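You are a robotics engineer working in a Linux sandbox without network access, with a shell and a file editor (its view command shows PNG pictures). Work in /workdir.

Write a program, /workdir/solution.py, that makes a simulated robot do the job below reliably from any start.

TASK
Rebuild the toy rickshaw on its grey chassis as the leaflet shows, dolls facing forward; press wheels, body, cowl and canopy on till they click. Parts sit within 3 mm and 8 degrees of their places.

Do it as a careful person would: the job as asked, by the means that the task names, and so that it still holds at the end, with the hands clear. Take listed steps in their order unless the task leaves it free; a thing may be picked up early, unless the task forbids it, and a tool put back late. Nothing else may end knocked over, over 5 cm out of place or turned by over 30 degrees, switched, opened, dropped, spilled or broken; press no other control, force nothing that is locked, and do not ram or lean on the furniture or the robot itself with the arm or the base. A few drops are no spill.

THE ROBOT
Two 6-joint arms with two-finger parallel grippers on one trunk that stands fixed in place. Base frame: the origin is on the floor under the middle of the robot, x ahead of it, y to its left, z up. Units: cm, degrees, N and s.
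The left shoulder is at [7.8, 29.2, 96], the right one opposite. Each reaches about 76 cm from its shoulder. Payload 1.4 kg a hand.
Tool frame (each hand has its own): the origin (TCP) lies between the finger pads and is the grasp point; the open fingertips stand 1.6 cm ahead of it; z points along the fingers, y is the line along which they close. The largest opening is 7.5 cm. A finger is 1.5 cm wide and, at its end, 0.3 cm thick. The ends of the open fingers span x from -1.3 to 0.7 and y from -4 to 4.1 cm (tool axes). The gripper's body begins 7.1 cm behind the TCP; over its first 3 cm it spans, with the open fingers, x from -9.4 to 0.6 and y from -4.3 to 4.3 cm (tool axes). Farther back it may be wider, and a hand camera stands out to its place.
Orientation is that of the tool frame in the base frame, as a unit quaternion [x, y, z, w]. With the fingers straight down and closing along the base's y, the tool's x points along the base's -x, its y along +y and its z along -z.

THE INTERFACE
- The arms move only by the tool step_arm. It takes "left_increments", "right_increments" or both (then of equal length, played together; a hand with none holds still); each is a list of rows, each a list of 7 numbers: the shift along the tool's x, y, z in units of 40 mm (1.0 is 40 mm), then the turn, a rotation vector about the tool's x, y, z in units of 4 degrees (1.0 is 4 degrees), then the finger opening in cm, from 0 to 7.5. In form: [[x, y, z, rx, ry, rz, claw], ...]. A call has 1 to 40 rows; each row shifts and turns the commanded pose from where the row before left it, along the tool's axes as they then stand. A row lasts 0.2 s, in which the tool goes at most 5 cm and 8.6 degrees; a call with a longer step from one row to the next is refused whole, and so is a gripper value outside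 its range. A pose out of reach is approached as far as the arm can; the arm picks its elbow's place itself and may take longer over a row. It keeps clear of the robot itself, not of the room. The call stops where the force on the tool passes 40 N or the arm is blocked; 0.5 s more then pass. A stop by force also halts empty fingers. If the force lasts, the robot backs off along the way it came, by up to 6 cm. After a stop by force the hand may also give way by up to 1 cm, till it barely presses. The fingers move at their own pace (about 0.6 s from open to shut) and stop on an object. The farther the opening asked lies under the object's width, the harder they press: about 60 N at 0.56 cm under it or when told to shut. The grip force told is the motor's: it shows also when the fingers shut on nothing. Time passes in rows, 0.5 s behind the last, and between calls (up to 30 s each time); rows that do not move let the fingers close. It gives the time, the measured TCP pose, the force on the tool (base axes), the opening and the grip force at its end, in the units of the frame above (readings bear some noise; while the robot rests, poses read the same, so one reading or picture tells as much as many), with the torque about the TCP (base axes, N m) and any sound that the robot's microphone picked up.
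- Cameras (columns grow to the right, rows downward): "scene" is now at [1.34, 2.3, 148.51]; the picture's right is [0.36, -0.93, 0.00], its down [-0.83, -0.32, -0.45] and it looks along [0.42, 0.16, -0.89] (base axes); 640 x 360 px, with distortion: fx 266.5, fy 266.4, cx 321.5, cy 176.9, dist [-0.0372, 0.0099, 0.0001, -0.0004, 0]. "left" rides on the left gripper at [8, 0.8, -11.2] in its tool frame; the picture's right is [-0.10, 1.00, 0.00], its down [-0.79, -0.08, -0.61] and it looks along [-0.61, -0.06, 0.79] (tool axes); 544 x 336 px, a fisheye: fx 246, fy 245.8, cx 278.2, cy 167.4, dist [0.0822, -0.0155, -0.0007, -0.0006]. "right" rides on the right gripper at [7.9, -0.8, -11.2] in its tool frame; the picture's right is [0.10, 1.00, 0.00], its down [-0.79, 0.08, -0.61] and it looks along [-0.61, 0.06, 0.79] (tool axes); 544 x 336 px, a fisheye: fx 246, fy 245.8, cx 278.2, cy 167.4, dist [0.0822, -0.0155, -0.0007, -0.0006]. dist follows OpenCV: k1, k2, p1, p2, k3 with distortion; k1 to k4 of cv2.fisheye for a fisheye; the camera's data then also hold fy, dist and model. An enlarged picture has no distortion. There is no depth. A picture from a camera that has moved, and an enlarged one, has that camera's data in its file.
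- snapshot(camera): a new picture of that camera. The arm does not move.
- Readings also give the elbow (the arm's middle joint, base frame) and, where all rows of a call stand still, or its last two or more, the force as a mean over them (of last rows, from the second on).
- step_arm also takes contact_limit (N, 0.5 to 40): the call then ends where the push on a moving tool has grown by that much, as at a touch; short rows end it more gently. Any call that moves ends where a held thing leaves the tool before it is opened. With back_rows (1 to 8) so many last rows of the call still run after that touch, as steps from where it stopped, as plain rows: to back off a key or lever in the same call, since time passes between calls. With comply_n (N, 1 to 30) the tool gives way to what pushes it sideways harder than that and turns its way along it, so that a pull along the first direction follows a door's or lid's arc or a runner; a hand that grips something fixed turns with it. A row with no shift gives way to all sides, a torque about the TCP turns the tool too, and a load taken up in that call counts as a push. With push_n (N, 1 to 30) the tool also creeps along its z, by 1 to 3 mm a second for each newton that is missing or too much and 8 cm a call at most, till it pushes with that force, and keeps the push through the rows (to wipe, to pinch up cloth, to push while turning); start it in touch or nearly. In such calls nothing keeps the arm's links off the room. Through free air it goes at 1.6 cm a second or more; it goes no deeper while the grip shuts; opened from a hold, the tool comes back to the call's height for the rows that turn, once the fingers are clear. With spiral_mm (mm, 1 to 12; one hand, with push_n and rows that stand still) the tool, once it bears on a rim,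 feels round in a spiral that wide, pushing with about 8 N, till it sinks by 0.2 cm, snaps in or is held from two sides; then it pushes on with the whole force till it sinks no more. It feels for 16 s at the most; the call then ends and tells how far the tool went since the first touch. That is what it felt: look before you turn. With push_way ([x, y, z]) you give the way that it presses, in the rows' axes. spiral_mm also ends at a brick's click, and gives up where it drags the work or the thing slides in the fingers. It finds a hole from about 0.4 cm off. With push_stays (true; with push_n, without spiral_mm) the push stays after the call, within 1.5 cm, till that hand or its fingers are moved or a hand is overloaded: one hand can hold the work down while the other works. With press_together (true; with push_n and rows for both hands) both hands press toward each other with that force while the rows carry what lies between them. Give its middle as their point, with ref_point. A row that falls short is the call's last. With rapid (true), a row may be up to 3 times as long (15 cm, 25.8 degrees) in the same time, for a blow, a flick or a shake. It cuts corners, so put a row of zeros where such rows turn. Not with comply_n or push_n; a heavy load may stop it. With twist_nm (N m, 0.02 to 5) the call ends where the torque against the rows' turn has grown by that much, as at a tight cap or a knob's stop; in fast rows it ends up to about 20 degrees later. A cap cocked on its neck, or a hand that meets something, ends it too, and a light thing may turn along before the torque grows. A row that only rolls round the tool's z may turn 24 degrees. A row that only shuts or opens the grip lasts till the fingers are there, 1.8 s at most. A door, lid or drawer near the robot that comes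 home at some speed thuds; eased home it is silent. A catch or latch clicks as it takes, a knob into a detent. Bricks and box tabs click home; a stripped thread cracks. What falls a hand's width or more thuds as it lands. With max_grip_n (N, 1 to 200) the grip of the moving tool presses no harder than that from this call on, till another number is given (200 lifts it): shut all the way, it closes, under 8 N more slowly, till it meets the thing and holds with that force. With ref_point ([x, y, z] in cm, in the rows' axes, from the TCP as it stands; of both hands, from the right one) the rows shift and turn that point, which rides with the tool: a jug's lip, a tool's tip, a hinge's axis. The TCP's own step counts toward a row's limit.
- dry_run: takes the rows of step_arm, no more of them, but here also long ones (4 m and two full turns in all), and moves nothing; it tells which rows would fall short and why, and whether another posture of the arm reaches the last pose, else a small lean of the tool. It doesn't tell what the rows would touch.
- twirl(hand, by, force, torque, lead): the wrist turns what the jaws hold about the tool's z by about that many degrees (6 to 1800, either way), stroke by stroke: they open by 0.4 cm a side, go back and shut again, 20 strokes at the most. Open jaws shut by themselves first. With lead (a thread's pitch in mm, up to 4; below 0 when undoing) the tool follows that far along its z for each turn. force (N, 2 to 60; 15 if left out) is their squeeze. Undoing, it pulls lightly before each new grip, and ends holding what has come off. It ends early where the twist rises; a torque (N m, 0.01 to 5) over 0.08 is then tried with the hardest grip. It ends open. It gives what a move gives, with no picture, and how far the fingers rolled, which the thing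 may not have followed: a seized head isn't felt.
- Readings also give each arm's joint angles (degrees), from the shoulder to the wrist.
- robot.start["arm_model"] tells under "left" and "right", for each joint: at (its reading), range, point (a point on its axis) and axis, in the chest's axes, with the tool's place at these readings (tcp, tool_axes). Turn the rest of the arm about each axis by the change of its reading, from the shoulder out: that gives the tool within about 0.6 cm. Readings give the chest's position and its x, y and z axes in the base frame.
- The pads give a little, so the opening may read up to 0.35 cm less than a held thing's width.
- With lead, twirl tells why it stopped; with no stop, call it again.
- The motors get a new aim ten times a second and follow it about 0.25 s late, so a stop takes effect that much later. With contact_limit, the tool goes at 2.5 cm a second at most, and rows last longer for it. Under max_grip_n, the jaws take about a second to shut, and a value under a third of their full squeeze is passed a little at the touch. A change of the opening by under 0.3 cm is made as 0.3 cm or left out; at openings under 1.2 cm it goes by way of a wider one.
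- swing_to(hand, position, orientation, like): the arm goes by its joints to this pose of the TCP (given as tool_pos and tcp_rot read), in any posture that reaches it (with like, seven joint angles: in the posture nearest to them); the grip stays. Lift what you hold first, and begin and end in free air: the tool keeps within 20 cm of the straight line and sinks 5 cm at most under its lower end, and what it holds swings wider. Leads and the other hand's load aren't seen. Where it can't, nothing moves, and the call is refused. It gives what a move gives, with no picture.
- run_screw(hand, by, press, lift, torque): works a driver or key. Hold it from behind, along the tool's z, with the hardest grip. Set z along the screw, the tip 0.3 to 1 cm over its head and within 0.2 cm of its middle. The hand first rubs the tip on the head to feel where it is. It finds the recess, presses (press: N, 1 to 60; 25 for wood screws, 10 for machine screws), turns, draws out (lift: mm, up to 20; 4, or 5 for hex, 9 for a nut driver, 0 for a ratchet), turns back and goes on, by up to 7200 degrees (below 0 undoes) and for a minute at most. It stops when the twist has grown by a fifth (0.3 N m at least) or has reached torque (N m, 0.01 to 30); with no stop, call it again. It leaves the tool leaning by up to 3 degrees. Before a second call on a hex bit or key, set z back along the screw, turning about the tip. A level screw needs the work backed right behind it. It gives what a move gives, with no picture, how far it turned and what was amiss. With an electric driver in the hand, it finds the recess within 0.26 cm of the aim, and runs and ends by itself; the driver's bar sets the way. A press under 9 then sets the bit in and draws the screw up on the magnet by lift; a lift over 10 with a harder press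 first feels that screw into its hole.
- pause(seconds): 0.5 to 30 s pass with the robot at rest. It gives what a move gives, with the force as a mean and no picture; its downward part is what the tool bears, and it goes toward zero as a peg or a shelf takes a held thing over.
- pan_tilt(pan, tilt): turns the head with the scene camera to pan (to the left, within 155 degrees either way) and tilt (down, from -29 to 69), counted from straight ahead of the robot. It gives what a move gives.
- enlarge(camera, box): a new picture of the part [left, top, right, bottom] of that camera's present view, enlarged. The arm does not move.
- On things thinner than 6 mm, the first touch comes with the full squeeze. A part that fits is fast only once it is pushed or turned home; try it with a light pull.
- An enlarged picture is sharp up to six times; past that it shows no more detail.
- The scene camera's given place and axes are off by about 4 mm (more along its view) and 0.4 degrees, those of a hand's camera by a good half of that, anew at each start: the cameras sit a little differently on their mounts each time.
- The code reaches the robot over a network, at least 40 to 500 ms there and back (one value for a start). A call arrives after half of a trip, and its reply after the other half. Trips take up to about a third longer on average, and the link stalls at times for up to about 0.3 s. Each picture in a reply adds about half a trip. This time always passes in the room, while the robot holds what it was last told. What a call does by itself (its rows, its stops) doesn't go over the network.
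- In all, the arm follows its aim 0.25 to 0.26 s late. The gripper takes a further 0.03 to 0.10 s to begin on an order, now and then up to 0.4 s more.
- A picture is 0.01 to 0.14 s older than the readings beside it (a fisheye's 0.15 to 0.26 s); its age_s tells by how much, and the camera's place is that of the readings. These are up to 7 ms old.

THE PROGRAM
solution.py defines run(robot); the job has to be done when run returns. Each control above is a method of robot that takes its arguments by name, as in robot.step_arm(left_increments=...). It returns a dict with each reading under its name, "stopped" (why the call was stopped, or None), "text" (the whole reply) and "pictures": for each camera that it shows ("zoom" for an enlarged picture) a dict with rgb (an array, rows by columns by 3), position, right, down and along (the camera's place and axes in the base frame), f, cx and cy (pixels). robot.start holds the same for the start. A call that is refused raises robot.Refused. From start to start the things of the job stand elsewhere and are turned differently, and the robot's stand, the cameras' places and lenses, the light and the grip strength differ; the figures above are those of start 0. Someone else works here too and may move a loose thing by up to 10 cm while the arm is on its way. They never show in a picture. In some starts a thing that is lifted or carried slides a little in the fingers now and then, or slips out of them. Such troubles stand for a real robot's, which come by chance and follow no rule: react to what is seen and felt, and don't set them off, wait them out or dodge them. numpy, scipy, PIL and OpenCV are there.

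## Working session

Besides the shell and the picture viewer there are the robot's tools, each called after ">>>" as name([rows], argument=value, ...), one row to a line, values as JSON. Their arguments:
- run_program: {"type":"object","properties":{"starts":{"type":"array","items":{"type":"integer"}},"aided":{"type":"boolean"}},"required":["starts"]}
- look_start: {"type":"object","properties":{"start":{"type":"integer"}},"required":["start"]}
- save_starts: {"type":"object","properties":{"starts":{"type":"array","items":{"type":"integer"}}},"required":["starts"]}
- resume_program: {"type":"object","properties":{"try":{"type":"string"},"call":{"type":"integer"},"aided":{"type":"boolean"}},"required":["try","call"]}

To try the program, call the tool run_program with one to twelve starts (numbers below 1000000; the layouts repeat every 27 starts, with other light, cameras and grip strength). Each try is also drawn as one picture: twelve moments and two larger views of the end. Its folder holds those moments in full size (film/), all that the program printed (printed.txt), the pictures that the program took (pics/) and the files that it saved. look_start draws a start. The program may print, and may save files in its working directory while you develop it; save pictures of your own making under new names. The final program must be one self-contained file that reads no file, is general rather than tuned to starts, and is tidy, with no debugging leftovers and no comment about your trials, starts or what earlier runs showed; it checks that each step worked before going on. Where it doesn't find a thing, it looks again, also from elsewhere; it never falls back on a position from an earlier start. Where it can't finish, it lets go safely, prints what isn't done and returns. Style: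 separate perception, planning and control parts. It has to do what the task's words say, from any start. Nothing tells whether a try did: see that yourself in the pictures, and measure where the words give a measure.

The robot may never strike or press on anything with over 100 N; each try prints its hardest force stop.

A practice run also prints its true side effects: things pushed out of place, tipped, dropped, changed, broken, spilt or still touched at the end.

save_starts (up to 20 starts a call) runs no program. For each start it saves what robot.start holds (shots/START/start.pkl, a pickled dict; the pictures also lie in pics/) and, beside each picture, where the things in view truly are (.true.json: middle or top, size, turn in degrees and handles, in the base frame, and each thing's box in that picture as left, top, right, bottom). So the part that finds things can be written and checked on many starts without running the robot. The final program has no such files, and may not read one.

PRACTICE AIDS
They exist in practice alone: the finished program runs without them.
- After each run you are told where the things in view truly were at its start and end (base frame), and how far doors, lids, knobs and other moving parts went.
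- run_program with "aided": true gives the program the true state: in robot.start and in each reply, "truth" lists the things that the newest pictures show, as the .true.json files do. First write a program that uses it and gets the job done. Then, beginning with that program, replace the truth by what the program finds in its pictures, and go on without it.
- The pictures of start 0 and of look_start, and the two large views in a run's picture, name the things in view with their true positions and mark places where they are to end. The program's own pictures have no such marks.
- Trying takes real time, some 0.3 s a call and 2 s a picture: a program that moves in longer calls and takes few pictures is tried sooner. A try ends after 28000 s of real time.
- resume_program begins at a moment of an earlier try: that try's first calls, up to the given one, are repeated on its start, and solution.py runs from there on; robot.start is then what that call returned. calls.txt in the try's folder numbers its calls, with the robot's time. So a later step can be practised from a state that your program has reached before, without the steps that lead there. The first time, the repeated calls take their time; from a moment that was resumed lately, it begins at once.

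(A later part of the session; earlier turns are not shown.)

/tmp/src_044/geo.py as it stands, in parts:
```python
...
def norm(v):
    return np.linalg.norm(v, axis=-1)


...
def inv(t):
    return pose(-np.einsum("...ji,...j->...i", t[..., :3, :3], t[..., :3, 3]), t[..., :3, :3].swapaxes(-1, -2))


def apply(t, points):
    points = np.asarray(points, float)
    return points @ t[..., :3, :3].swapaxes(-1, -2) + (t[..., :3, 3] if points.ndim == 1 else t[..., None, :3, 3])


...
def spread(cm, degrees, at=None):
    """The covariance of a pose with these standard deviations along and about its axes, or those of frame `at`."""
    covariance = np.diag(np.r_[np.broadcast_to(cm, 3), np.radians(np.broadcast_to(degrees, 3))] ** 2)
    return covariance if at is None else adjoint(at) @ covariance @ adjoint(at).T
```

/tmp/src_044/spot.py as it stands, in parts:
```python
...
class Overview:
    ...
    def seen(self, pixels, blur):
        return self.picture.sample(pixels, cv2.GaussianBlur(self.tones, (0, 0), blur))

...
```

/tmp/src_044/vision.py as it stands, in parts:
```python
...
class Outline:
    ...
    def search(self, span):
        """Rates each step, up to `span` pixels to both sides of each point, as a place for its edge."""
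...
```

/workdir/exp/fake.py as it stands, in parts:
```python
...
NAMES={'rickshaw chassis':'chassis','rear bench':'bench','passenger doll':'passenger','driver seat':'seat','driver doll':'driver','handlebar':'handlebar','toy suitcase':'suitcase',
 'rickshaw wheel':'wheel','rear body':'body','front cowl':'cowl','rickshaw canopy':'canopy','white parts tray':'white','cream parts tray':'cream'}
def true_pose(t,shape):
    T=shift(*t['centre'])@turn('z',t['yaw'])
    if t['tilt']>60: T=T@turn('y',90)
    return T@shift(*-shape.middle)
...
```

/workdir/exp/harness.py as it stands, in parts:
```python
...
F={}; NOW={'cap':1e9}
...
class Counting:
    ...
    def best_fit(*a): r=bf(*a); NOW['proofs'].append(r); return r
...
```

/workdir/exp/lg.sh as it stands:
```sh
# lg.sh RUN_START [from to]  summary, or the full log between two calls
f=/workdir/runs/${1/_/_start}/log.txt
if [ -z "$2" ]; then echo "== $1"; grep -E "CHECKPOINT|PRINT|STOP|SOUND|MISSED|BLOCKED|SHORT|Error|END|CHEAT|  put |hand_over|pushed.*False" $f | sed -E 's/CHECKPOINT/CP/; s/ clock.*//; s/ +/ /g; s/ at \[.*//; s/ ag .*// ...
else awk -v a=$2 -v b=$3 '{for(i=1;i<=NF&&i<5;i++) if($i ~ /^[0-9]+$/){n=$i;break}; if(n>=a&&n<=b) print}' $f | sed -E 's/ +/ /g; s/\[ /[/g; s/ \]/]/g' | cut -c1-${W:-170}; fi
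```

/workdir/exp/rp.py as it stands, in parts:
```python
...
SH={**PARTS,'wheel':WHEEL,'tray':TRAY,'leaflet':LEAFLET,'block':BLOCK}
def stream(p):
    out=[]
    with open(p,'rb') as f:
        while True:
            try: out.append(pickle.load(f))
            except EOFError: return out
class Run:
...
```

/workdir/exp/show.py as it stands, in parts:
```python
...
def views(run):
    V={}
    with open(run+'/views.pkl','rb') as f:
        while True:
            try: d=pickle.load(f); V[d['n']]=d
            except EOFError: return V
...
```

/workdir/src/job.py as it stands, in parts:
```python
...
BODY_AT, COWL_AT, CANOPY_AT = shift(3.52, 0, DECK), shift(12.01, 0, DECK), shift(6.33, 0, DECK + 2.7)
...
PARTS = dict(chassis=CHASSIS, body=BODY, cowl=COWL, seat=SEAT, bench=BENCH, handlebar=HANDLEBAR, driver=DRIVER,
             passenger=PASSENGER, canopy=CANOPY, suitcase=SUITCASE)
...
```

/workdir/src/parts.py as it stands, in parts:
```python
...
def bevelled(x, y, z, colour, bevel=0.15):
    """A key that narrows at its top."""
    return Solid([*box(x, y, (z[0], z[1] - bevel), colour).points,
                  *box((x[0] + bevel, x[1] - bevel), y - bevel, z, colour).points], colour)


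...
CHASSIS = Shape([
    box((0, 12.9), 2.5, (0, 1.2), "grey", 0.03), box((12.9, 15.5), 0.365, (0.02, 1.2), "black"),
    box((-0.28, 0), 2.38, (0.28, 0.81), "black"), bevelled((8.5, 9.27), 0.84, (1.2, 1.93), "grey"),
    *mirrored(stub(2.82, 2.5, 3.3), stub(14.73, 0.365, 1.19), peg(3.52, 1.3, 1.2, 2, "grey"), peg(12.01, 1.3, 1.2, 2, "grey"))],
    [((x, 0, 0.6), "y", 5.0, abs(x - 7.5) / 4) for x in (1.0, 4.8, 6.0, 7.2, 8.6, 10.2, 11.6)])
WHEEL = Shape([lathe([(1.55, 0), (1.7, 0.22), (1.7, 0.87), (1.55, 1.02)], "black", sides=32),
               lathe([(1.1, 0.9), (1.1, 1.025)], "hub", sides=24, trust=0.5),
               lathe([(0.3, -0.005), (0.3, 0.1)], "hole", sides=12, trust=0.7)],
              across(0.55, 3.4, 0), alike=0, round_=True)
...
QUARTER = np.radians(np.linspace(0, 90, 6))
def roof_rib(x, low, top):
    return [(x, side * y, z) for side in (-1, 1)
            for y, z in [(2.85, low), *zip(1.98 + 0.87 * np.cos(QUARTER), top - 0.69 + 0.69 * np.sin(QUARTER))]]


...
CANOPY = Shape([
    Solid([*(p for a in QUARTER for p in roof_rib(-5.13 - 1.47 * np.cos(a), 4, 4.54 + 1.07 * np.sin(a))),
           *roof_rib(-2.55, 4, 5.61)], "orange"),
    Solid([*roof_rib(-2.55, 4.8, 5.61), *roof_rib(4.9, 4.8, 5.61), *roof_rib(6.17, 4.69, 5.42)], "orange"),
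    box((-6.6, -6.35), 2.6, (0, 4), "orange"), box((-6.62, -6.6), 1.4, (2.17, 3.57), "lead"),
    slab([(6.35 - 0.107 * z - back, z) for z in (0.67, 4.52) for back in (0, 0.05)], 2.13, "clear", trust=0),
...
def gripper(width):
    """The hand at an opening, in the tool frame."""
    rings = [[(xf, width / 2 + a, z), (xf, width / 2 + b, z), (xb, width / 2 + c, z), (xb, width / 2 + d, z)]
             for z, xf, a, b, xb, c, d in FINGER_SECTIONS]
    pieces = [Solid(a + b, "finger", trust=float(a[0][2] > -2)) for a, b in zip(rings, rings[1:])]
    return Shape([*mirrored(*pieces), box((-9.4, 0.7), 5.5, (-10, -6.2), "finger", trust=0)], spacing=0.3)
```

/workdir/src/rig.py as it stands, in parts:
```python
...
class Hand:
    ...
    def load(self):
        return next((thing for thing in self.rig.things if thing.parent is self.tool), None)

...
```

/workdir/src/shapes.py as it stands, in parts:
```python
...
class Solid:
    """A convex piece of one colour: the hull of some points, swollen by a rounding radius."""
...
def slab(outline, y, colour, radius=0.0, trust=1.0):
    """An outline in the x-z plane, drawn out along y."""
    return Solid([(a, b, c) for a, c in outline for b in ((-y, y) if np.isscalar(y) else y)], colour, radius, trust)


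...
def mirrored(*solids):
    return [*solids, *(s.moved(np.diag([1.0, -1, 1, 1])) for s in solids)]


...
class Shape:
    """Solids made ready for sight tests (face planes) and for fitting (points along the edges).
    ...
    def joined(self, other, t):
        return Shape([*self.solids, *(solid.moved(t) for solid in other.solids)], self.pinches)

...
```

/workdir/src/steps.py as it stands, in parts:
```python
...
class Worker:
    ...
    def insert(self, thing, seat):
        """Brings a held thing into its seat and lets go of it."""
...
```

```bash
cd /workdir; cat > /tmp/c3.py <<'E'
import re,glob,sys
for f in sorted(glob.glob('/workdir/runs/'+sys.argv[1]+'_start*/log.txt')):
    L=open(f).read().split('\n'); out=[]; last=None; view=None
    for i,l in enumerate(L):
        if ' view ' in l: view=l
        if 'CANOPY' in l:
            v=[float(x) for x in re.search(r'\[([^\]]*)\]',l)[1].split()]
            m=re.search(r'can (\[[^\]]*\])?',l); t=[float(x) for x in m[1][1:-1].split()] if m and m[1] else [0,0,0]
            ext=[re.search(r'ext +(\d+)',x)[1] for x in L[i-6:i] if 'chassis' in x and 'see' in x][-2:]
            if last and re.search(r'grip \d+ \w+ 6\.9','\n'.join(L[last[0]:i])): out.append(f"\n  {last[1]} bel {last[2][:3]} true {last[3]} ext {last[4]} -> roll")
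            if out and v[2]<.55 and not out[-1].endswith('|'): out[-1]+=f" {v[3]:.1f}"; fin=(v[:2],v[5],t)
            if out and v[2]>2 and not out[-1].endswith('|'): out[-1]+=f" end {fin}|"
            last=(i,l.split()[1],v,t,ext)
    print(f.split('/')[-2],''.join(out))
E
python /tmp/c3.py '04[45]' | cut -c1-170; grep -n "def true_offsets" -A14 exp/harness.py
```

```text
044_start27 
  729 bel [-0.16, 0.1, 0.73] true [-0.2, 0.1, 0.6] ext ['12', '84'] -> roll -0.8
044_start28 
  731 bel [-0.24, -0.04, 0.77] true [-0.2, -0.1, 0.7] ext ['41', '85'] -> roll 5.9 10.2 10.1 10.3 10.2 end ([-0.58, -0.21], -0.24, [-0.6, -0.8, 0.2])|
  789 bel [-0.26, -0.01, 0.72] true [-0.2, -0.0, 0.7] ext ['40', '78'] -> roll 1.9 -0.3
044_start29 
  823 bel [-0.21, 0.01, 0.78] true [-0.2, 0.0, 0.7] ext ['28', '73'] -> roll -0.1 end ([-0.03, 0.11], 0.61, [-0.1, -0.1, 0.1])|
  1282 bel [-0.22, 0.05, 0.73] true [-0.2, 0.1, 0.6] ext ['0', '79'] -> roll -0.1
044_start30 
044_start31 
  735 bel [-0.14, 0.04, 0.67] true [-0.2, -0.1, 0.6] ext ['3', '77'] -> roll 2.3 0.1
044_start33 
  753 bel [-0.12, -0.01, 0.64] true [-0.1, 0.1, 0.5] ext ['1', '79'] -> roll -2.2 -2.5 -0.0
045_start12 
  705 bel [-0.12, 0.01, 0.62] true [0.1, 0.0, 0.6] ext ['16', '81'] -> roll 0.1 end ([-0.06, -0.08], 0.53, [0, 0, 0])|
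  741 bel [-0.05, -0.0, 0.5] true [0.1, -0.1, 0.4] ext ['0', '77'] -> roll -0.4 end ([-0.05, 0.13], 0.48, [0, 0, 0])|
  792 bel [-0.23, 0.02, 0.68] true [-0.0, -0.2, 0.6] ext ['0', '84'] -> roll -0.4 end ([0.07, 0.03], -0.06, [0.2, -0.1, 0.3])|
  831 bel [-0.05, -0.08, 0.54] true [0.1, -0.2, 0.5] ext ['0', '82'] -> roll -0.2
045_start13 
  829 bel [-0.04, 0.07, 0.56] true [0.1, 0.1, 0.5] ext ['3', '81'] -> roll -2.2 -2.5 -0.5 end ([-0.07, -0.02], 0.86, [0, 0, 0])|
  892 bel [-0.05, 0.07, 0.56] true [0.1, -0.1, 0.5] ext ['0', '78'] -> roll -0.1 end ([-0.07, 0.03], -0.03, [0, 0, 0])|
  940 bel [-0.11, 0.03, 0.59] true [0.1, -0.2, 0.5] ext ['0', '79'] -> roll 1.9 -0.0
045_start14 
  944 bel [-0.16, 0.02, 0.64] true [-0.0, 0.2, 0.6] ext ['0', '79'] -> roll -2.8 -3.2 -0.8 end ([-0.04, -0.11], 0.85, [0, 0, 0])|
  997 bel [-0.07, -0.05, 0.6] true [0.0, 0.1, 0.5] ext ['0', '74'] -> roll -2.9 -2.7 -0.5 end ([-0.07, -0.11], 0.58, [0, 0, 0])|
  1058 bel [-0.21, 0.0, 0.81] true [-0.1, 0.1, 0.7] ext ['0', '77'] -> roll -2.5 -2.1 -0.5
045_start15 
  803 bel [-0.15, 0.03, 0.6] true [-0.0, -0.1, 0.5] ext ['0', '78'] -> roll 1.9 -0.3 end ([-0.04, 0.18], -0.13, [0, 0, 0])|
  840 bel [-0.2, -0.05, 0.89] true [-0.0, -0.2, 0.8] ext ['0', '80'] -> roll 2.3 2.6 0.6 end ([-0.06, 0.2], -0.6, [0, 0, 0])|
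  902 bel [-0.01, -0.08, 0.54] true [0.1, -0.3, 0.4] ext ['0', '78'] -> roll 5.8 10.2 9.4 9.9 9.2 end ([-0.23, 0.05], -0.59, [-0.4, -0.9, 0.2])|
  960 bel [-0.11, 0.01, 0.6] true [-0.0, -0.4, 0.5] ext ['0', '77'] -> roll 1.9 2.0 0.1 end ([-0.05, 0.27], -0.86, [0, 0, 0])|
  1021 bel [-0.12, 0.02, 0.61] true [-0.0, -0.3, 0.5] ext ['0', '82'] -> roll 2.0 1.5 0.3 end ([-0.04, 0.21], -0.96, [0, 0, 0])|
  1134 bel [-0.2, 0.03, 0.55] true [-0.1, -0.1, 0.5] ext ['0', '73'] -> roll -1.4
045_start16 
  725 bel [-0.15, -0.02, 0.57] true [-0.0, 0.2, 0.5] ext ['1', '88'] -> roll -2.5 0.1 end ([-0.05, -0.19], 0.28, [0, 0, 0])|
  774 bel [-0.09, 0.04, 0.55] true [-0.0, -0.2, 0.5] ext ['0', '82'] -> roll 2.4 2.5 -0.1 end ([-0.08, 0.15], 0.1, [0, 0, 0])|
  833 bel [-0.07, -0.0, 0.56] true [0.2, -0.2, 0.5] ext ['0', '81'] -> roll 2.1 2.1 -0.2
045_start57 
  899 bel [-0.2, 0.02, 0.8] true [-0.1, -0.0, 0.7] ext ['2', '71'] -> roll 2.8 0.2
59:def true_offsets():
60-    T={NAMES.get(t['name']):t for t in NOW['robot'].truth or []}; c=T.get('chassis')
61-    if not c or c['tilt']>10: return ''
62-    M=inv(true_pose(c,CHASSIS)); out=[]
63-    for n,home in HOMES.items():
64-        if n in T:
65-            e=apply(M,np.array(T[n]['centre']))-home; y=wrap(T[n]['yaw']-c['yaw'],360/PARTS[n].alike)
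66-            if norm(e)<8: out.append(n[:3]+(f' {e.round(1)}' if norm(e)>.19 else '')+f' y{y:.0f}'+(f" t{T[n]['tilt']:.0f}" if T[n]['tilt']>1 else ''))
67-    return ' '.join(out)
68-def note(rig,hand,things,pic):
69-    v=inv(hand.camera.pose)
70-    d=dict(n=pic.n,side=hand.side,camera=hand.camera.pose,things=[rig.scenery.index(t) for t in things if t in rig.scenery],placed=[(name_of(rig,t),v@t.pose) for t in rig.scenery],widths={h.side:h.width for h in rig.hands},merged=[(t.name,l) for t,l in NOW['job'].pieces.items()],truth=NOW['robot'].truth,guess=NOW.pop('guess',None))
71-    with open('views.pkl','ab') as f: pickle.dump(d,f)
72-def instrument():
73-    fit0=Eyes.fit
```

```bash
cd /workdir; W=160 bash exp/lg.sh 045_15 1000 1021 | cut -c1-130; python exp/show.py 045_15 1020 1021 1033 1034
```

```text
 view 1000 right True [47.31 -18.1 86.07]
 see 1001 l canopy ag 0.93 ext 21 sur 0.5 [0.02 -0. 0.04 -0.19 -0.16 0.04]
 see 1002 r chassis ag 0.75 0.75 0.76 ext 89 sur 0.5 [0. 0.04 -0.02 -0.1 -0.09 0.]
 see 1002 r seat ag 0.85 ext 4 sur 0.4 [0.01 0.03 0.01 -0. -0.01 -0.01]
 see 1002 r driver ag 0.95 ext 16 sur 0.4 [0.01 0.01 0. 0.06 0.04 0.06]
 see 1002 r bench ag 0.93 ext 3 sur 0.3 [-0. 0.01 0. -0.02 -0. -0.06]
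 see 1002 r passenger ag 0.90 ext 15 sur 0.4 [-0. -0. 0. 0.09 -0.04 0.17]
 see 1002 r handlebar ag 0.95 ext 6 sur 0.2 [0. 0. 0. -0.06 -0.02 0.08]
 see 1004 l chassis hidden ag 0.00 ext 0 sur 0.0 [0. -0. 0. 0. -0. -0.]
 see 1004 l canopy ag 0.92 ext 20 sur 0.7 [-0.01 -0. 0.03 0.06 0.25 0.03]
 see 1005 r chassis ag 0.76 0.75 0.75 ext 81 sur 0.7 [-0. -0.01 0. -0.04 0.02 0.02]
 see 1005 r canopy ag 0.81 0.80 0.79 ext 41 sur 1.1 [0.06 -0.01 -0.03 -0.27 0.31 -0.01]
 CANOPY 1005 [-0.36 -0.02 4.01 -0.05 -1.39 0.39] sea y1 ben y0 han y0 dri y1 pas y4 can [-0.2 -0.3 3.9] y1
 see 1007 l chassis hidden ag 0.00 ext 0 sur 0.0 [-0. 0. -0. -0. -0. -0.]
 see 1007 l canopy ag 0.86 ext 20 sur 0.5 [-0.01 -0. -0.01 0.08 -0.01 -0.04]
 see 1008 r chassis ag 0.75 0.76 0.75 ext 81 sur 0.9 [-0. -0.01 0.01 -0.01 0.02 -0.01]
 see 1008 r canopy ag 0.79 0.80 0.81 ext 43 sur 1.0 [0.02 -0.01 -0.04 -0.07 -0.03 -0.02]
 CANOPY 1008 [-0.2 -0.05 2.46 0.09 -0.13 0.03] sea y1 ben y0 han y0 dri y1 pas y4 can [-0. -0.4 2.4] y0 t2
 see 1014 l chassis hidden ag 0.00 ext 0 sur 0.0 [-0. -0. 0. 0. 0. -0.]
 see 1014 l canopy ag 0.85 ext 21 sur 0.7 [0. -0. -0.01 -0.03 -0.05 0.01]
 see 1015 r chassis ag 0.73 0.73 0.73 ext 83 sur 1.2 [0. -0.02 0.03 -0.01 0.02 0.]
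 see 1015 r canopy ag 0.71 0.68 0.69 ext 47 sur 0.6 [0.01 0. 0.02 -0.03 0.02 -0.05]
 CANOPY 1015 [-0.27 -0.07 0.87 0.06 0.12 -0.] sea y1 ben y0 han y0 dri y1 pas y4 can [-0.1 -0.4 0.8] y0 t3
 see 1020 l chassis hidden ag 0.00 ext 0 sur 0.0 [0. -0. -0. 0. 0. -0.]
 see 1020 l canopy ag 0.84 0.96 0.95 ext 21 sur 0.6 [0. -0. -0. -0.03 -0.05 0.01]
 see 1021 r chassis ag 0.73 0.73 0.72 ext 82 sur 0.6 [-0.01 0. 0. 0.02 0.01 -0.02]
 see 1021 r canopy ag 0.70 0.74 0.70 ext 42 sur 1.7 [-0.01 -0. 0.02 0.16 -0.14 -0.05]
 CANOPY 1021 [-0.12 0.02 0.61 0.05 -0.15 -0.22] sea y1 ben y0 han y0 dri y1 pas y4 can [-0. -0.3 0.5] y0 t2
```

View /tmp/a.png

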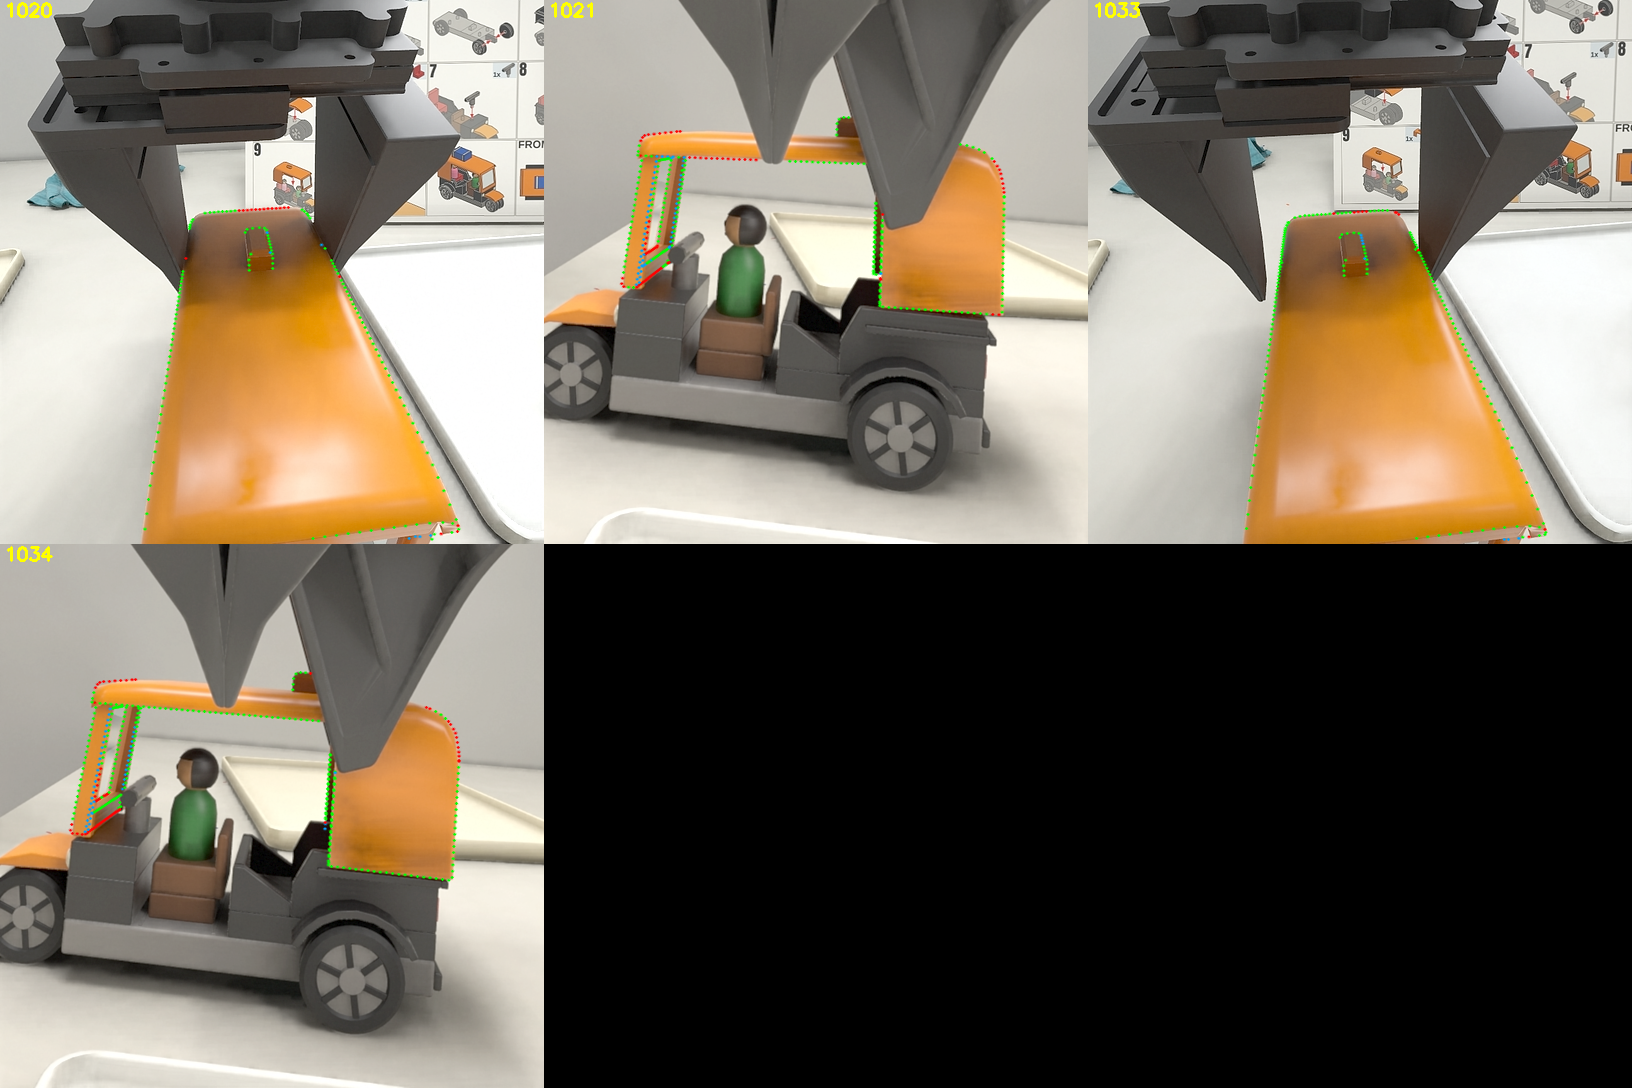

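```bash
cd /workdir; cat src/belief.py | sed -n '1,170p'; grep -n "FIT_NOISE" src/vision.py
```

```text
import numpy as np
from geo import *
from vision import *


class Belief:
    """One Gaussian over the errors of the arms, the cameras and the things: an extended Kalman filter."""

    def __init__(self):
        self.nodes, self.covariance = [], np.zeros((0, 0))

    def enrol(self, node, covariance):
        start, size = len(self.covariance), len(covariance)
        self.covariance = np.pad(self.covariance, (0, size))
        self.covariance[start:, start:] = covariance
        self.nodes.append(node)
        return slice(start, start + size)

    def slope(self, a, b):
        """How the pose of `b` as seen from `a` (None: the room) changes with the errors, in the axes of `b`."""
        return b.slope() if a is None else b.slope() - adjoint(inv(b.pose) @ a.pose) @ a.slope()

    def doubt(self, a, b):
        slope = self.slope(a, b)
        return slope @ self.covariance @ slope.T

    def _correct(self, a, b, at, target, noise, information):
        """Moves frame `at` on `b` toward `target` in `a`, as far as the covariances and `noise` let it."""
        total = np.zeros(len(self.covariance))
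        for _ in range(3):
            slope = adjoint(inv(at)) @ self.slope(a, b)
            shared = self.covariance @ slope.T
            prior = slope @ shared + noise
            miss = pose_twist(inv(b.pose @ at) @ (target if a is None else a.pose @ target))
            step = shared @ np.linalg.solve(prior, miss + slope @ total) - total
            for node in self.nodes:
                node.nudge(step[node.span])
            total += step
        weight = np.linalg.inv(prior) if information is None else np.linalg.solve(np.eye(6) + information @ prior,
                                                                                  information)
        self.covariance -= shared @ weight @ shared.T
        self.covariance = (self.covariance + self.covariance.T) / 2

    def tell(self, a, b, expected, cm, degrees, at=np.eye(4)):
        """Takes in that frame `at` on `b` lies at `expected` in `a`, within these spreads."""
        self._correct(a, b, at, expected, spread(cm, degrees), None)

    def surprise(self, a, b, expected, cm, degrees, at=np.eye(4)):
        """By how many standard deviations such a tale differs from the belief."""
        lever, miss = adjoint(inv(at)), pose_twist(inv(b.pose @ at) @ a.pose @ expected)
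        return np.sqrt(miss @ np.linalg.solve(lever @ self.doubt(a, b) @ lever.T + spread(cm, degrees), miss))

    def absorb(self, camera, thing, fit):
        sight = inv(fit.pose)[:3, 3]
        depth = np.r_[unit(sight), 0, 0, 0] * 0.02 * max(norm(sight) - 24, 0)
        self._correct(camera, thing, np.eye(4), fit.pose, FIT_NOISE + np.outer(depth, depth), fit.information)


FIT_NOISE = spread(0.012, 0.2)


class Frame:
    """A pose that is fixed to a parent (None: the room) and known only within some spread."""

    def __init__(self, belief, parent, local, cm, degrees):
        self.belief, self.parent, self.local = belief, parent, local
        self.span = belief.enrol(self, spread(cm, degrees))

    @property
    def pose(self):
        return self.local if self.parent is None else self.parent.pose @ self.local

    def slope(self):
        slope = np.zeros((6, len(self.belief.covariance)))
        if self.parent is not None:
            slope = adjoint(inv(self.local)) @ self.parent.slope()
        slope[:, self.span] += np.eye(6)
        return slope

    def nudge(self, step):
        self.local = self.local @ twist_pose(step)

    def _restate(self, slope):
        change = np.eye(len(self.belief.covariance))
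        change[self.span] = slope
        self.belief.covariance = change @ self.belief.covariance @ change.T

    def attach(self, parent):
        """From now on it moves with `parent`."""
        self._restate(self.belief.slope(parent, self))
        self.parent, self.local = parent, self.pose if parent is None else inv(parent.pose) @ self.pose

    def reframe(self, t):
        """It has turned out to lie at `t` of where it was thought."""
        self._restate(adjoint(inv(t)) @ np.eye(len(self.belief.covariance))[self.span])
        self.local = self.local @ t

    def loosen(self, covariance):
        """It may have moved by so much."""
        self.belief.covariance[self.span, self.span] += covariance

    def place(self, parent, local, covariance):
        """Forgets what was known and starts from a new guess."""
        self.belief.covariance[self.span] = self.belief.covariance[:, self.span] = 0
        self.parent, self.local = parent, local
        self.loosen(covariance)


class Wrist:
    """The true pose of a tool. It differs from the read one by each joint's offset, its give under the arm's weight
    and its play, by the first joint's backlash, and by a wobble. Play and wobble are forgotten as the arm moves on."""

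    OFFSET, GIVE, PLAY = [1.5, 1.5, 1.5, 2, 2, 3], [0, 0.1, 0.1, 0.4, 0.4, 0.4], [0.05, 0.03, 0.03, 0.06, 0.1, 0.1]
    VARIANCE = np.r_[np.radians([*OFFSET, *GIVE, *PLAY]) ** 2, np.diag(spread(0.2, 0.5))]
    BACKLASH = 0.12

    def __init__(self, belief, chain, read, joints):
        self.belief, self.chain, self.read, self.joints = belief, chain, read, joints
        self.errors, self.lag = np.zeros(24), 0.0
        self.span = belief.enrol(self, np.diag(self.VARIANCE))
        self.nudge(0)

    def _true_joints(self, joints, errors, lag):
        give = errors[6:12] * self.chain.weight_torques(joints)
        return joints + np.degrees(errors[:6] + give + errors[12:18]) + lag * np.eye(6)[0]

    def _error(self, joints, errors, lag):
        return inv(self.chain.pose(joints)) @ self.chain.pose(self._true_joints(joints, errors, lag)) @ twist_pose(errors[18:])

    def nudge(self, step):
        self.errors = self.errors + step
        self.true_joints = self._true_joints(self.joints, self.errors, self.lag)
        self.pose = self.read @ self._error(self.joints, self.errors, self.lag)

    def slope(self):
        tool, points, axes = self.chain.forward(self.true_joints)
        turns = np.hstack([np.cross(axes, tool[:3, 3] - points) @ tool[:3, :3], axes @ tool[:3, :3]]).T
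        slope = np.zeros((6, len(self.belief.covariance)))
        slope[:, self.span] = np.hstack([turns, turns * self.chain.weight_torques(self.joints), turns, np.eye(6)])
        return slope

    def _kept(self, read, joints):
        """The shares of the errors that are left after a move to these readings."""
        way = np.linalg.norm(read[:3, 3] - self.read[:3, 3]) / 30 + angle_between(read, self.read) / 60
        play = np.exp(-np.abs(joints - self.joints) / 0.25 - min(0.3, 10 * way))
        return np.r_[np.ones(12), play, np.full(6, np.exp(-(way / 0.7) ** 2 - 0.03 * way - 0.0003))]

    def as_read(self, goal):
        """What the motors will read when the tool truly stands at `goal`."""
        now, then = self.chain.inverse(np.array([self.pose, goal]))
        lag = np.clip(self.lag - 4 * (then - now)[0], -self.BACKLASH, self.BACKLASH)
        left = self.errors * self._kept(goal @ inv(self.pose) @ self.read, self.joints + then - now)
        return goal @ inv(self._error(2 * then - self._true_joints(then, left, lag), left, lag))

    def moved_to(self, read, joints, passed=()):
        """Takes in new readings, and the poses that the motors have passed on the way to them."""
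        swings = self.chain.inverse(np.array([self.read, *passed, read]))[:, 0]
        behind = swings - swings[-1]
        last = np.r_[behind[0], behind[np.abs(behind) > 3 * self.BACKLASH]][-1]
        kept, covariance = self._kept(read, joints), self.belief.covariance
        self.read, self.joints, self.lag = read, joints, np.clip(self.lag + last, -self.BACKLASH, self.BACKLASH)
        covariance[self.span] *= kept[:, None]
        covariance[:, self.span] *= kept
        covariance[self.span, self.span] += np.diag((1 - kept ** 2) * self.VARIANCE)
        self.nudge(self.errors * (kept - 1))

    def loosen(self, covariance):
        """A load may have bent the arm by so much more than its motors tell."""
        wobble = slice(self.span.stop - 6, self.span.stop)
        self.belief.covariance[wobble, wobble] += covariance
```

```bash
cd /workdir; cat exp/rp.py | head -50; grep -n "def true_pose" -A12 exp/*.py | head -30; sed -n 84,104p src/parts.py
```

```text
"""dev: replay of recognitions from a survey run"""
import sys,glob,json,os; sys.path.insert(0,'/workdir/exp')
from sv import *
import harness
from spot import *
from job import PARTS
from parts import *
from fake import NAMES,true_pose
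cv2.setNumThreads(1)
SH={**PARTS,'wheel':WHEEL,'tray':TRAY,'leaflet':LEAFLET,'block':BLOCK}
def stream(p):
    out=[]
    with open(p,'rb') as f:
        while True:
            try: out.append(pickle.load(f))
            except EOFError: return out
class Run:
    def __init__(s,run):
        s.d='/workdir/runs/'+run.replace('_','_start'); s.R=harness.raws(s.d); s.order=[k for k in sorted(s.R) if s.R[k][0] in('enlarge','snapshot')]
        f=[f for f in sorted(glob.glob(s.d+'/pics/*.png'),key=lambda f:int(f.split('/')[-1].split('_')[0])) if not f.split('/')[-1].startswith('000')]
        s.files=f[len(f)-len(s.order):]; s.looks=stream(s.d+'/looks.pkl')
    def pic(s,n):
        f=s.files[s.order.index(n)]; d=json.load(open(f[:-3]+'json')); d['rgb']=cv2.imread(f)[...,::-1].copy(); return Picture(d)
    def width(s,n,side): return next((s.R[k][2][side+'_width'] for k in range(n,0,-1) if side+'_width' in s.R.get(k,(0,0,{}))[2]),7.5)
    def look(s,n): return [l for l in s.looks if l['n']<=n][-1]
    def placed(s,l,but=()):
        return [(SH[k] if k in SH else gripper(round(s.width(l['n'],k[5:]),2)),t) for k,t in l['placed'] if k not in but]
def overlay(pic,sh,t,others=(),w=440,text='',crop=None):
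    o=Outline(pic,sh,t,others)
    if len(o)<6: o=Outline(pic,sh,t); text+=' hidden'
    if len(o)<6: return np.zeros((w,w,3),np.uint8)
    o.search(4); gap=o.place; slack=np.maximum(1.2,0.04*o.scale)[:,None]
    f=np.max(np.minimum(o.rating/CLEAR_EDGE,1)*(np.abs(gap)<slack),1)
    c=pic.pixels(apply(t,sh.middle)); r=crop or 1.25*sh.reach*np.median(o.scale); k=w/(2*r)
    M=np.array([[k,0,w/2-k*c[0]],[0,k,w/2-k*c[1]]]); im=cv2.warpAffine(pic.rgb,M,(w,w),flags=cv2.INTER_CUBIC)
    for p,g in zip(o.pixel,f): cv2.circle(im,tuple(np.rint((M@[*p,1])*16).astype(int).tolist()),20,(int(255*(1-g)),int(255*g),0),-1,cv2.LINE_AA,4)
    cv2.putText(im,text,(3,16),0,.5,(0,0,255),1); return im
exp/fake.py:9:def true_pose(t,shape):
exp/fake.py-10-    T=shift(*t['centre'])@turn('z',t['yaw'])
exp/fake.py-11-    if t['tilt']>60: T=T@turn('y',90)
exp/fake.py-12-    return T@shift(*-shape.middle)
exp/fake.py-13-def layout(s):
exp/fake.py-14-    T={}
exp/fake.py-15-    for c in ('left','right','scene'):
exp/fake.py-16-        for t in json.load(open(f'/workdir/shots/{s}/pics/000_{c}.true.json'))['things']: T[(t['name'],tuple(t['centre']))]=t
exp/fake.py-17-    T=list(T.values()); names=[t['name'] for t in T]; Z=list(layout(0)) if s else T
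exp/fake.py-18-    def rel(a,b):
exp/fake.py-19-        A,B=[[t for t in Z if t['name']==n][0] for n in (a,b)]; mine=[t for t in T if t['name']==b][0]
exp/fake.py-20-        c=apply(shift(*mine['centre'])@turn('z',mine['yaw']-B['yaw']),np.array(A['centre'])-B['centre']); T.append(dict(A,centre=c,yaw=A['yaw']+mine['yaw']-B['yaw']))
exp/fake.py-21-    if 'cream parts tray' not in names: rel('cream parts tray','rear body')
--
exp/h.py:24:def true_pose(t,shape):
exp/h.py-25-    T=shift(*t['centre'])@turn('z',t['yaw'])
exp/h.py-26-    if t['tilt']>60: T=T@turn('y',90)
exp/h.py-27-    return T@shift(*-shape.middle)
exp/h.py-28-def setup(robot,truth=None):
exp/h.py-29-    rig=Rig(Counting(robot)); rig.T={}
exp/h.py-30-    for t in truth or robot.start['truth']:
exp/h.py-31-        if t['name'] not in NAMES: continue
exp/h.py-32-        n,sh=NAMES[t['name']]
exp/h.py-33-        if n=='wheel': n+=str(sum(k.startswith('wheel') for k in rig.T))
exp/h.py-34-        th=Thing(rig.belief,n,sh); th.place(None,true_pose(t,sh),(.15,.15,.05),(.3,.3,2)); th.found=True; rig.things.append(th); rig.T[n]=th
exp/h.py-35-    w=rig.T['white']; L=Thing(rig.belief,'leaflet',LEAFLET); L.place(None,shift(z=74-w.pose[2,3])@w.pose@shift(0,23.5,0)@turn('z',90),0,0); L.found=True; rig.things.append(L)
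exp/h.py-36-    rig.belief.tell(None,rig.table,shift(40,0,74),.02,1)


def roof_rib(x, low, top):
    return [(x, side * y, z) for side in (-1, 1)
            for y, z in [(2.85, low), *zip(1.98 + 0.87 * np.cos(QUARTER), top - 0.69 + 0.69 * np.sin(QUARTER))]]


def screen_frame(low, top, y):
    return slab([(6.6 - 0.107 * z - back, z) for z in (low, top) for back in (0, 0.54)], y, "orange")


CANOPY = Shape([
    Solid([*(p for a in QUARTER for p in roof_rib(-5.13 - 1.47 * np.cos(a), 4, 4.54 + 1.07 * np.sin(a))),
           *roof_rib(-2.55, 4, 5.61)], "orange"),
    Solid([*roof_rib(-2.55, 4.8, 5.61), *roof_rib(4.9, 4.8, 5.61), *roof_rib(6.17, 4.69, 5.42)], "orange"),
    box((-6.6, -6.35), 2.6, (0, 4), "orange"), box((-6.62, -6.6), 1.4, (2.17, 3.57), "lead"),
    slab([(6.35 - 0.107 * z - back, z) for z in (0.67, 4.52) for back in (0, 0.05)], 2.13, "clear", trust=0),
    screen_frame(0, 0.67, 2.13), screen_frame(4.52, 5, 2.13), bevelled((-2.65, -0.85), 0.4, (5.61, 6.4), "orange"),
    *mirrored(box((-6.6, -2.55), (2.6, 2.85), (0, 4), "orange"), screen_frame(0, 5, (2.13, 2.5)))],
    [((-1.0, 0, 4.85), "y", 5.65, 1.5), ((-3.2, 0, 4.0), "y", 5.65, 0), ((2.5, 0, 4.85), "y", 5.65, 3.6),
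     ((-1.75, 0, 6.0), "x", 1.8, 2.5), ((-1.75, 0, 6.0), "y", 0.8, 2.5), *(((-4.3, y, 2.8), "z", 5.61, 3) for y in (-1.7, 1.7))])
```

```bash
cd /workdir; cat > /tmp/cb.py <<'E'
import sys; sys.path.insert(0,'/workdir/exp')
from rp import *
from job import *
import functools
for run in sys.argv[1:]:
    R=Run(run); V=stream(R.d+'/views.pkl'); seen=set(); rows=[]
    for v in V:
        P=dict(v['placed']); T={NAMES.get(t['name']):t for t in v['truth'] or []}
        if v['n'] in seen or not all(k in P and k in T for k in('canopy','chassis')) or len(v['merged'])!=6: continue
        rel=inv(P['chassis']@CANOPY_AT)@P['canopy']
        if norm(rel[:2,3])>.7 or rel[2,3]>1.2: continue
        cam=inv(P['chassis'])[:3,3]-[6.3,0,6]
        if abs(cam[1])<8: continue
        seen.add(v['n'])
        sh=functools.reduce(lambda w,p:w.joined({**PARTS,'wheel':WHEEL}[p[0]],p[1]),v['merged'],CHASSIS)
        pl=[(k,sh if k=='chassis' else SH[k] if k in SH else gripper(round(v['widths'][k[5:]],2)),t) for k,t in v['placed']]
        pic=R.pic(v['n']); F={}
        for k,s in(('canopy',CANOPY),('chassis',sh)):
            F[k]=best_fit(pic,s,P[k],spread(.3,1),[(a,t) for n,a,t in pl if n!=k])
        true=apply(inv(true_pose(T['chassis'],CHASSIS)),np.array(T['canopy']['centre']))
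        e=[apply(inv(a)@b,CANOPY.middle)-true for a,b in((P['chassis'],P['canopy']),(F['chassis'].pose,F['canopy'].pose))]
        sg=-np.sign(cam[1])
        sig=[np.sqrt(np.linalg.inv(F[k].information+np.linalg.inv(spread(.3,1)))[1,1]) for k in F]
        rows.append([v['n'],*cam,e[0][0],e[0][1]*sg,e[1][0],e[1][1]*sg,e[1][2],*sig])
    rows=np.array(rows)
    for g in np.split(rows,np.flatnonzero(np.diff(rows[:,0])>12)+1):
        m=g.mean(0); print(run,int(g[0,0]),len(g),'cam',m[1:4].round(0),'belief x,away',m[4:6].round(2),'fit',m[6:9].round(2),'sd',g[:,7].std().round(2),'sig',m[9:].round(2))
E
python /tmp/cb.py 045_12 045_13 045_14 045_15 045_16 044_28 044_31 044_33 2>&1 | tail -32
```

```text
045_12 699 4 cam [  0. -28.   5.] belief x,away [-0.04 -0.01] fit [-0.07 -0.14  0.15] sd 0.08 sig [0.1  0.07]
045_12 735 7 cam [-5. 25. 19.] belief x,away [-0.07 -0.09] fit [-0.08 -0.13  0.12] sd 0.03 sig [0.13 0.13]
045_12 786 3 cam [-7. 28.  5.] belief x,away [-0.08 -0.1 ] fit [-0.07 -0.15  0.05] sd 0.04 sig [0.06 0.06]
045_12 825 4 cam [-7. 28.  5.] belief x,away [-0.07 -0.09] fit [-0.09 -0.15  0.09] sd 0.05 sig [0.09 0.08]
045_13 817 9 cam [ -1. -16.  12.] belief x,away [-0.05 -0.03] fit [-0.05 -0.1   0.09] sd 0.07 sig [0.13 0.12]
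045_13 887 4 cam [-6. 28.  5.] belief x,away [ 0.01 -0.1 ] fit [-0.04 -0.25  0.12] sd 0.05 sig [0.09 0.08]
045_13 935 5 cam [-6. 28.  4.] belief x,away [-0.03 -0.13] fit [-0.06 -0.23  0.09] sd 0.05 sig [0.08 0.08]
045_14 938 6 cam [  1. -29.   4.] belief x,away [ 0.04 -0.14] fit [-0.01 -0.19  0.09] sd 0.04 sig [0.08 0.06]
045_14 991 8 cam [ -1. -16.  13.] belief x,away [ 0.02 -0.06] fit [ 0.01 -0.08  0.07] sd 0.11 sig [0.13 0.12]
045_14 1052 6 cam [  0. -29.   5.] belief x,away [ 0.1  -0.14] fit [ 0.03 -0.15  0.1 ] sd 0.02 sig [0.08 0.06]
045_15 797 5 cam [ 0. 28.  4.] belief x,away [-0.03 -0.15] fit [-0.04 -0.22  0.13] sd 0.04 sig [0.09 0.07]
045_15 840 7 cam [ 3. 31. 13.] belief x,away [-0.03 -0.16] fit [-0.01 -0.21  0.09] sd 0.05 sig [0.15 0.13]
045_15 896 7 cam [-0. 29.  5.] belief x,away [ 0.01 -0.3 ] fit [ 0.02 -0.24  0.1 ] sd 0.06 sig [0.05 0.06]
045_15 955 7 cam [-1. 28. 12.] belief x,away [-0.01 -0.35] fit [ 0.01 -0.3   0.13] sd 0.05 sig [0.09 0.1 ]
045_15 1015 6 cam [-1. 29.  5.] belief x,away [ 0.   -0.26] fit [-0.   -0.27  0.11] sd 0.05 sig [0.08 0.07]
045_15 1128 4 cam [-9. 27.  4.] belief x,away [ 0.01 -0.17] fit [ 0.03 -0.16  0.08] sd 0.04 sig [0.06 0.09]
045_16 721 5 cam [ -1. -28.   5.] belief x,away [-0.01 -0.22] fit [-0.02 -0.27  0.11] sd 0.01 sig [0.09 0.07]
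045_16 769 8 cam [-5. 27. 13.] belief x,away [ 0.   -0.17] fit [ 0.   -0.25  0.13] sd 0.05 sig [0.11 0.11]
045_16 828 6 cam [-7. 28.  5.] belief x,away [-0.12 -0.18] fit [-0.14 -0.23  0.1 ] sd 0.07 sig [0.08 0.07]
044_28 725 7 cam [ -6. -33.  13.] belief x,away [-0.07  0.  ] fit [-0.06 -0.15  0.07] sd 0.04 sig [0.05 0.07]
044_28 783 6 cam [ -6. -33.  13.] belief x,away [-0.1  0. ] fit [-0.1  -0.17  0.12] sd 0.05 sig [0.06 0.07]
044_31 729 6 cam [ 1. 28.  5.] belief x,away [ 0.01 -0.1 ] fit [ 0.01 -0.23  0.12] sd 0.02 sig [0.09 0.07]
044_33 747 7 cam [ -3. -28.   5.] belief x,away [-0.01 -0.1 ] fit [-0.03 -0.15  0.09] sd 0.05 sig [0.08 0.07]
```

```bash
cd /workdir; cat > /tmp/cb2.py <<'E'
import sys; sys.path.insert(0,'/workdir/exp')
from rp import *
from job import *
import functools
D=[]
for run in '045_12 045_13 045_14 045_15 045_16 044_28 044_31 044_33'.split():
    R=Run(run); V=stream(R.d+'/views.pkl'); last=0
    for v in V:
        P=dict(v['placed']); T={NAMES.get(t['name']):t for t in v['truth'] or []}
        if v['n']-last<9 or not all(k in P and k in T for k in('canopy','chassis')) or len(v['merged'])!=6: continue
        rel=inv(P['chassis']@CANOPY_AT)@P['canopy']; cam=inv(P['chassis'])[:3,3]-[6.3,0,6]
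        if norm(rel[:2,3])>.7 or rel[2,3]>3 or abs(cam[1])<8: continue
        last=v['n']
        sh=functools.reduce(lambda w,p:w.joined({**PARTS,'wheel':WHEEL}[p[0]],p[1]),v['merged'],CHASSIS)
        pl=[(k,sh if k=='chassis' else SH[k] if k in SH else gripper(round(v['widths'][k[5:]],2)),t) for k,t in v['placed']]
        pic=R.pic(v['n']); ch=best_fit(pic,sh,P['chassis'],spread(.3,1),[(a,t) for n,a,t in pl if n!='chassis']).pose
        true=apply(inv(true_pose(T['chassis'],CHASSIS)),np.array(T['canopy']['centre']))
        D.append((pic,ch,P['canopy'],[(a,t) for n,a,t in pl if n!='canopy'],true,-np.sign(cam[1])))
print(len(D))
def make(rear=0,nose=0,screen=0,top=0,slant=0,nosetop=0,under=0,rib=0,wall=0,round_=0):
    def screen_frame(low, tp, y): return slab([(6.6+screen - (0.107+slant/5) * z - back, z) for z in (low, tp) for back in (0, 0.54)], y, "orange")
    r=rear;h=5.61+top
    return Shape([
    Solid([*(p for a in QUARTER for p in roof_rib(-5.13+round_-r - (1.47+round_) * np.cos(a), 4, h-1.07-round_ + (1.07+round_) * np.sin(a))),*roof_rib(-2.55+wall, 4, h)], "orange"),
    Solid([*roof_rib(-2.55+wall, 4.8+under, h), *roof_rib(4.9+rib, 4.8+under, h), *roof_rib(6.17+nose, 4.69+under, 5.42+top+nosetop)], "orange"),
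    box((-6.6-r, -6.35), 2.6, (0, 4), "orange"), box((-6.62-r, -6.6-r), 1.4, (2.17, 3.57), "lead"),
    slab([(6.35 - 0.107 * z - back, z) for z in (0.67, 4.52) for back in (0, 0.05)], 2.13, "clear", trust=0),
    screen_frame(0, 0.67, 2.13), screen_frame(4.52, 5, 2.13), bevelled((-2.65, -0.85), 0.4, (h, 6.4+top), "orange"),
    *mirrored(box((-6.6-r, -2.55+wall), (2.6, 2.85), (0, 4), "orange"), screen_frame(0, 5, (2.13, 2.5)))],[])
def ev(**k):
    S=make(**k); E=[]
    for pic,ch,c,ot,true,sg in D:
        f=best_fit(pic,S,c,spread(.3,1),ot); e=apply(inv(ch)@f.pose,CANOPY.middle)-true; E.append([e[0],e[1]*sg,e[2],f.agreement])
    E=np.array(E); print(k,E.mean(0).round(3),E[:,:3].std(0).round(2),flush=True); return E[:,3].mean()
if __name__=='__main__':
    ev()
    for n in 'rear nose screen top slant nosetop under rib wall round_'.split():
        for d in (-.06,.06): ev(**{n:d*(5 if n=='rib' else 2 if n=='round_' else 1)})
E
time python /tmp/cb2.py 2>&1 | tail -24
```

```text
76
{} [-0.03 -0.19  0.1   0.75] [0.06 0.08 0.05]
{'rear': -0.06} [-0.05 -0.27  0.11  0.73] [0.06 0.09 0.05]
{'rear': 0.06} [-0.   -0.11  0.09  0.73] [0.05 0.08 0.05]
{'nose': -0.06} [-0.02 -0.19  0.1   0.75] [0.06 0.08 0.05]
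{'nose': 0.06} [-0.03 -0.19  0.1   0.74] [0.06 0.08 0.05]
{'screen': -0.06} [-0.01 -0.29  0.11  0.73] [0.06 0.09 0.05]
{'screen': 0.06} [-0.04 -0.08  0.08  0.73] [0.06 0.08 0.04]
{'top': -0.06} [-0.03 -0.19  0.12  0.74] [0.06 0.08 0.05]
{'top': 0.06} [-0.02 -0.17  0.07  0.72] [0.06 0.08 0.06]
{'slant': -0.06} [-0.03 -0.13  0.09  0.75] [0.05 0.07 0.05]
{'slant': 0.06} [-0.02 -0.24  0.11  0.73] [0.06 0.08 0.05]
{'nosetop': -0.06} [-0.03 -0.19  0.1   0.75] [0.05 0.08 0.05]
{'nosetop': 0.06} [-0.03 -0.18  0.1   0.75] [0.05 0.07 0.05]
{'under': -0.06} [-0.02 -0.18  0.1   0.72] [0.06 0.08 0.06]
{'under': 0.06} [-0.02 -0.17  0.09  0.77] [0.05 0.08 0.05]
{'rib': -0.3} [-0.03 -0.19  0.1   0.75] [0.05 0.08 0.05]
{'rib': 0.3} [-0.03 -0.19  0.1   0.75] [0.06 0.08 0.05]
{'wall': -0.06} [-0.02 -0.16  0.09  0.72] [0.06 0.08 0.05]
{'wall': 0.06} [-0.04 -0.22  0.1   0.72] [0.05 0.09 0.05]
{'round_': -0.12} [-0.03 -0.19  0.1   0.74] [0.05 0.08 0.05]
{'round_': 0.12} [-0.03 -0.19  0.1   0.76] [0.05 0.08 0.05]
real	7m7.233s
user	12m51.426s
sys	0m3.070s
```

```bash
cd /workdir; python - <<'E'
import json,glob
for f in glob.glob('shots/[0-3]/pics/000_*.true.json'):
    for t in json.load(open(f))['things']:
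        if t['name'] in('rickshaw canopy','rickshaw chassis','handlebar'): print(t['name'],t.get('size'))
E
cat > /tmp/cb3.py <<'E'
exec(open('/tmp/cb2.py').read().split("if __name__")[0])
ev(rear=.04,screen=.03,slant=-.06,under=.06,round_=.12)
ev(rear=.04,screen=.03,slant=-.06,under=.1,round_=.2,nosetop=-.06)
ev(rear=.03,screen=.02,slant=-.1,under=.08,round_=.3,wall=-.02)
ev(rear=.05,screen=.04,slant=-.06,under=.08,round_=.2,top=-.02)
E
python /tmp/cb3.py
```

```text
rickshaw chassis [15.7, 5.0, 2.0]
handlebar [1.0, 3.4, 2.7]
rickshaw canopy [13.2, 5.7, 6.4]
rickshaw chassis [15.7, 5.0, 2.0]
handlebar [1.0, 3.4, 2.7]
rickshaw canopy [13.2, 5.7, 6.4]
rickshaw chassis [15.7, 5.0, 2.0]
handlebar [1.0, 3.4, 2.7]
rickshaw canopy [13.2, 5.7, 6.4]
rickshaw chassis [15.7, 5.0, 2.0]
handlebar [1.0, 3.4, 2.7]
rickshaw canopy [13.2, 5.7, 6.4]
rickshaw chassis [15.7, 5.0, 2.0]
handlebar [1.0, 3.4, 2.7]
rickshaw canopy [13.2, 5.7, 6.4]
rickshaw chassis [15.7, 5.0, 2.0]
handlebar [1.0, 3.4, 2.7]
rickshaw canopy [13.2, 5.7, 6.4]
rickshaw chassis [15.7, 5.0, 2.0]
handlebar [1.0, 3.4, 2.7]
rickshaw canopy [13.2, 5.7, 6.4]
rickshaw chassis [15.7, 5.0, 2.0]
handlebar [1.0, 3.4, 2.7]
rickshaw canopy [13.2, 5.7, 6.4]
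rickshaw chassis [15.7, 5.0, 2.0]
handlebar [1.0, 3.4, 2.7]
rickshaw canopy [13.2, 5.7, 6.4]
rickshaw chassis [15.7, 5.0, 2.0]
handlebar [1.0, 3.4, 2.7]
rickshaw canopy [13.2, 5.7, 6.4]
rickshaw chassis [15.7, 5.0, 2.0]
handlebar [1.0, 3.4, 2.7]
rickshaw canopy [13.2, 5.7, 6.4]
rickshaw chassis [15.7, 5.0, 2.0]
handlebar [1.0, 3.4, 2.7]
rickshaw canopy [13.2, 5.7, 6.4]
76
{'rear': 0.04, 'screen': 0.03, 'slant': -0.06, 'under': 0.06, 'round_': 0.12} [-0.02 -0.01  0.06  0.76] [0.05 0.08 0.04]
{'rear': 0.04, 'screen': 0.03, 'slant': -0.06, 'under': 0.1, 'round_': 0.2, 'nosetop': -0.06} [-0.02 -0.01  0.06  0.75] [0.05 0.08 0.04]
{'rear': 0.03, 'screen': 0.02, 'slant': -0.1, 'under': 0.08, 'round_': 0.3, 'wall': -0.02} [-0.03  0.01  0.06  0.75] [0.05 0.08 0.05]
{'rear': 0.05, 'screen': 0.04, 'slant': -0.06, 'under': 0.08, 'round_': 0.2, 'top': -0.02} [-0.02  0.02  0.06  0.75] [0.05 0.09 0.05]
```

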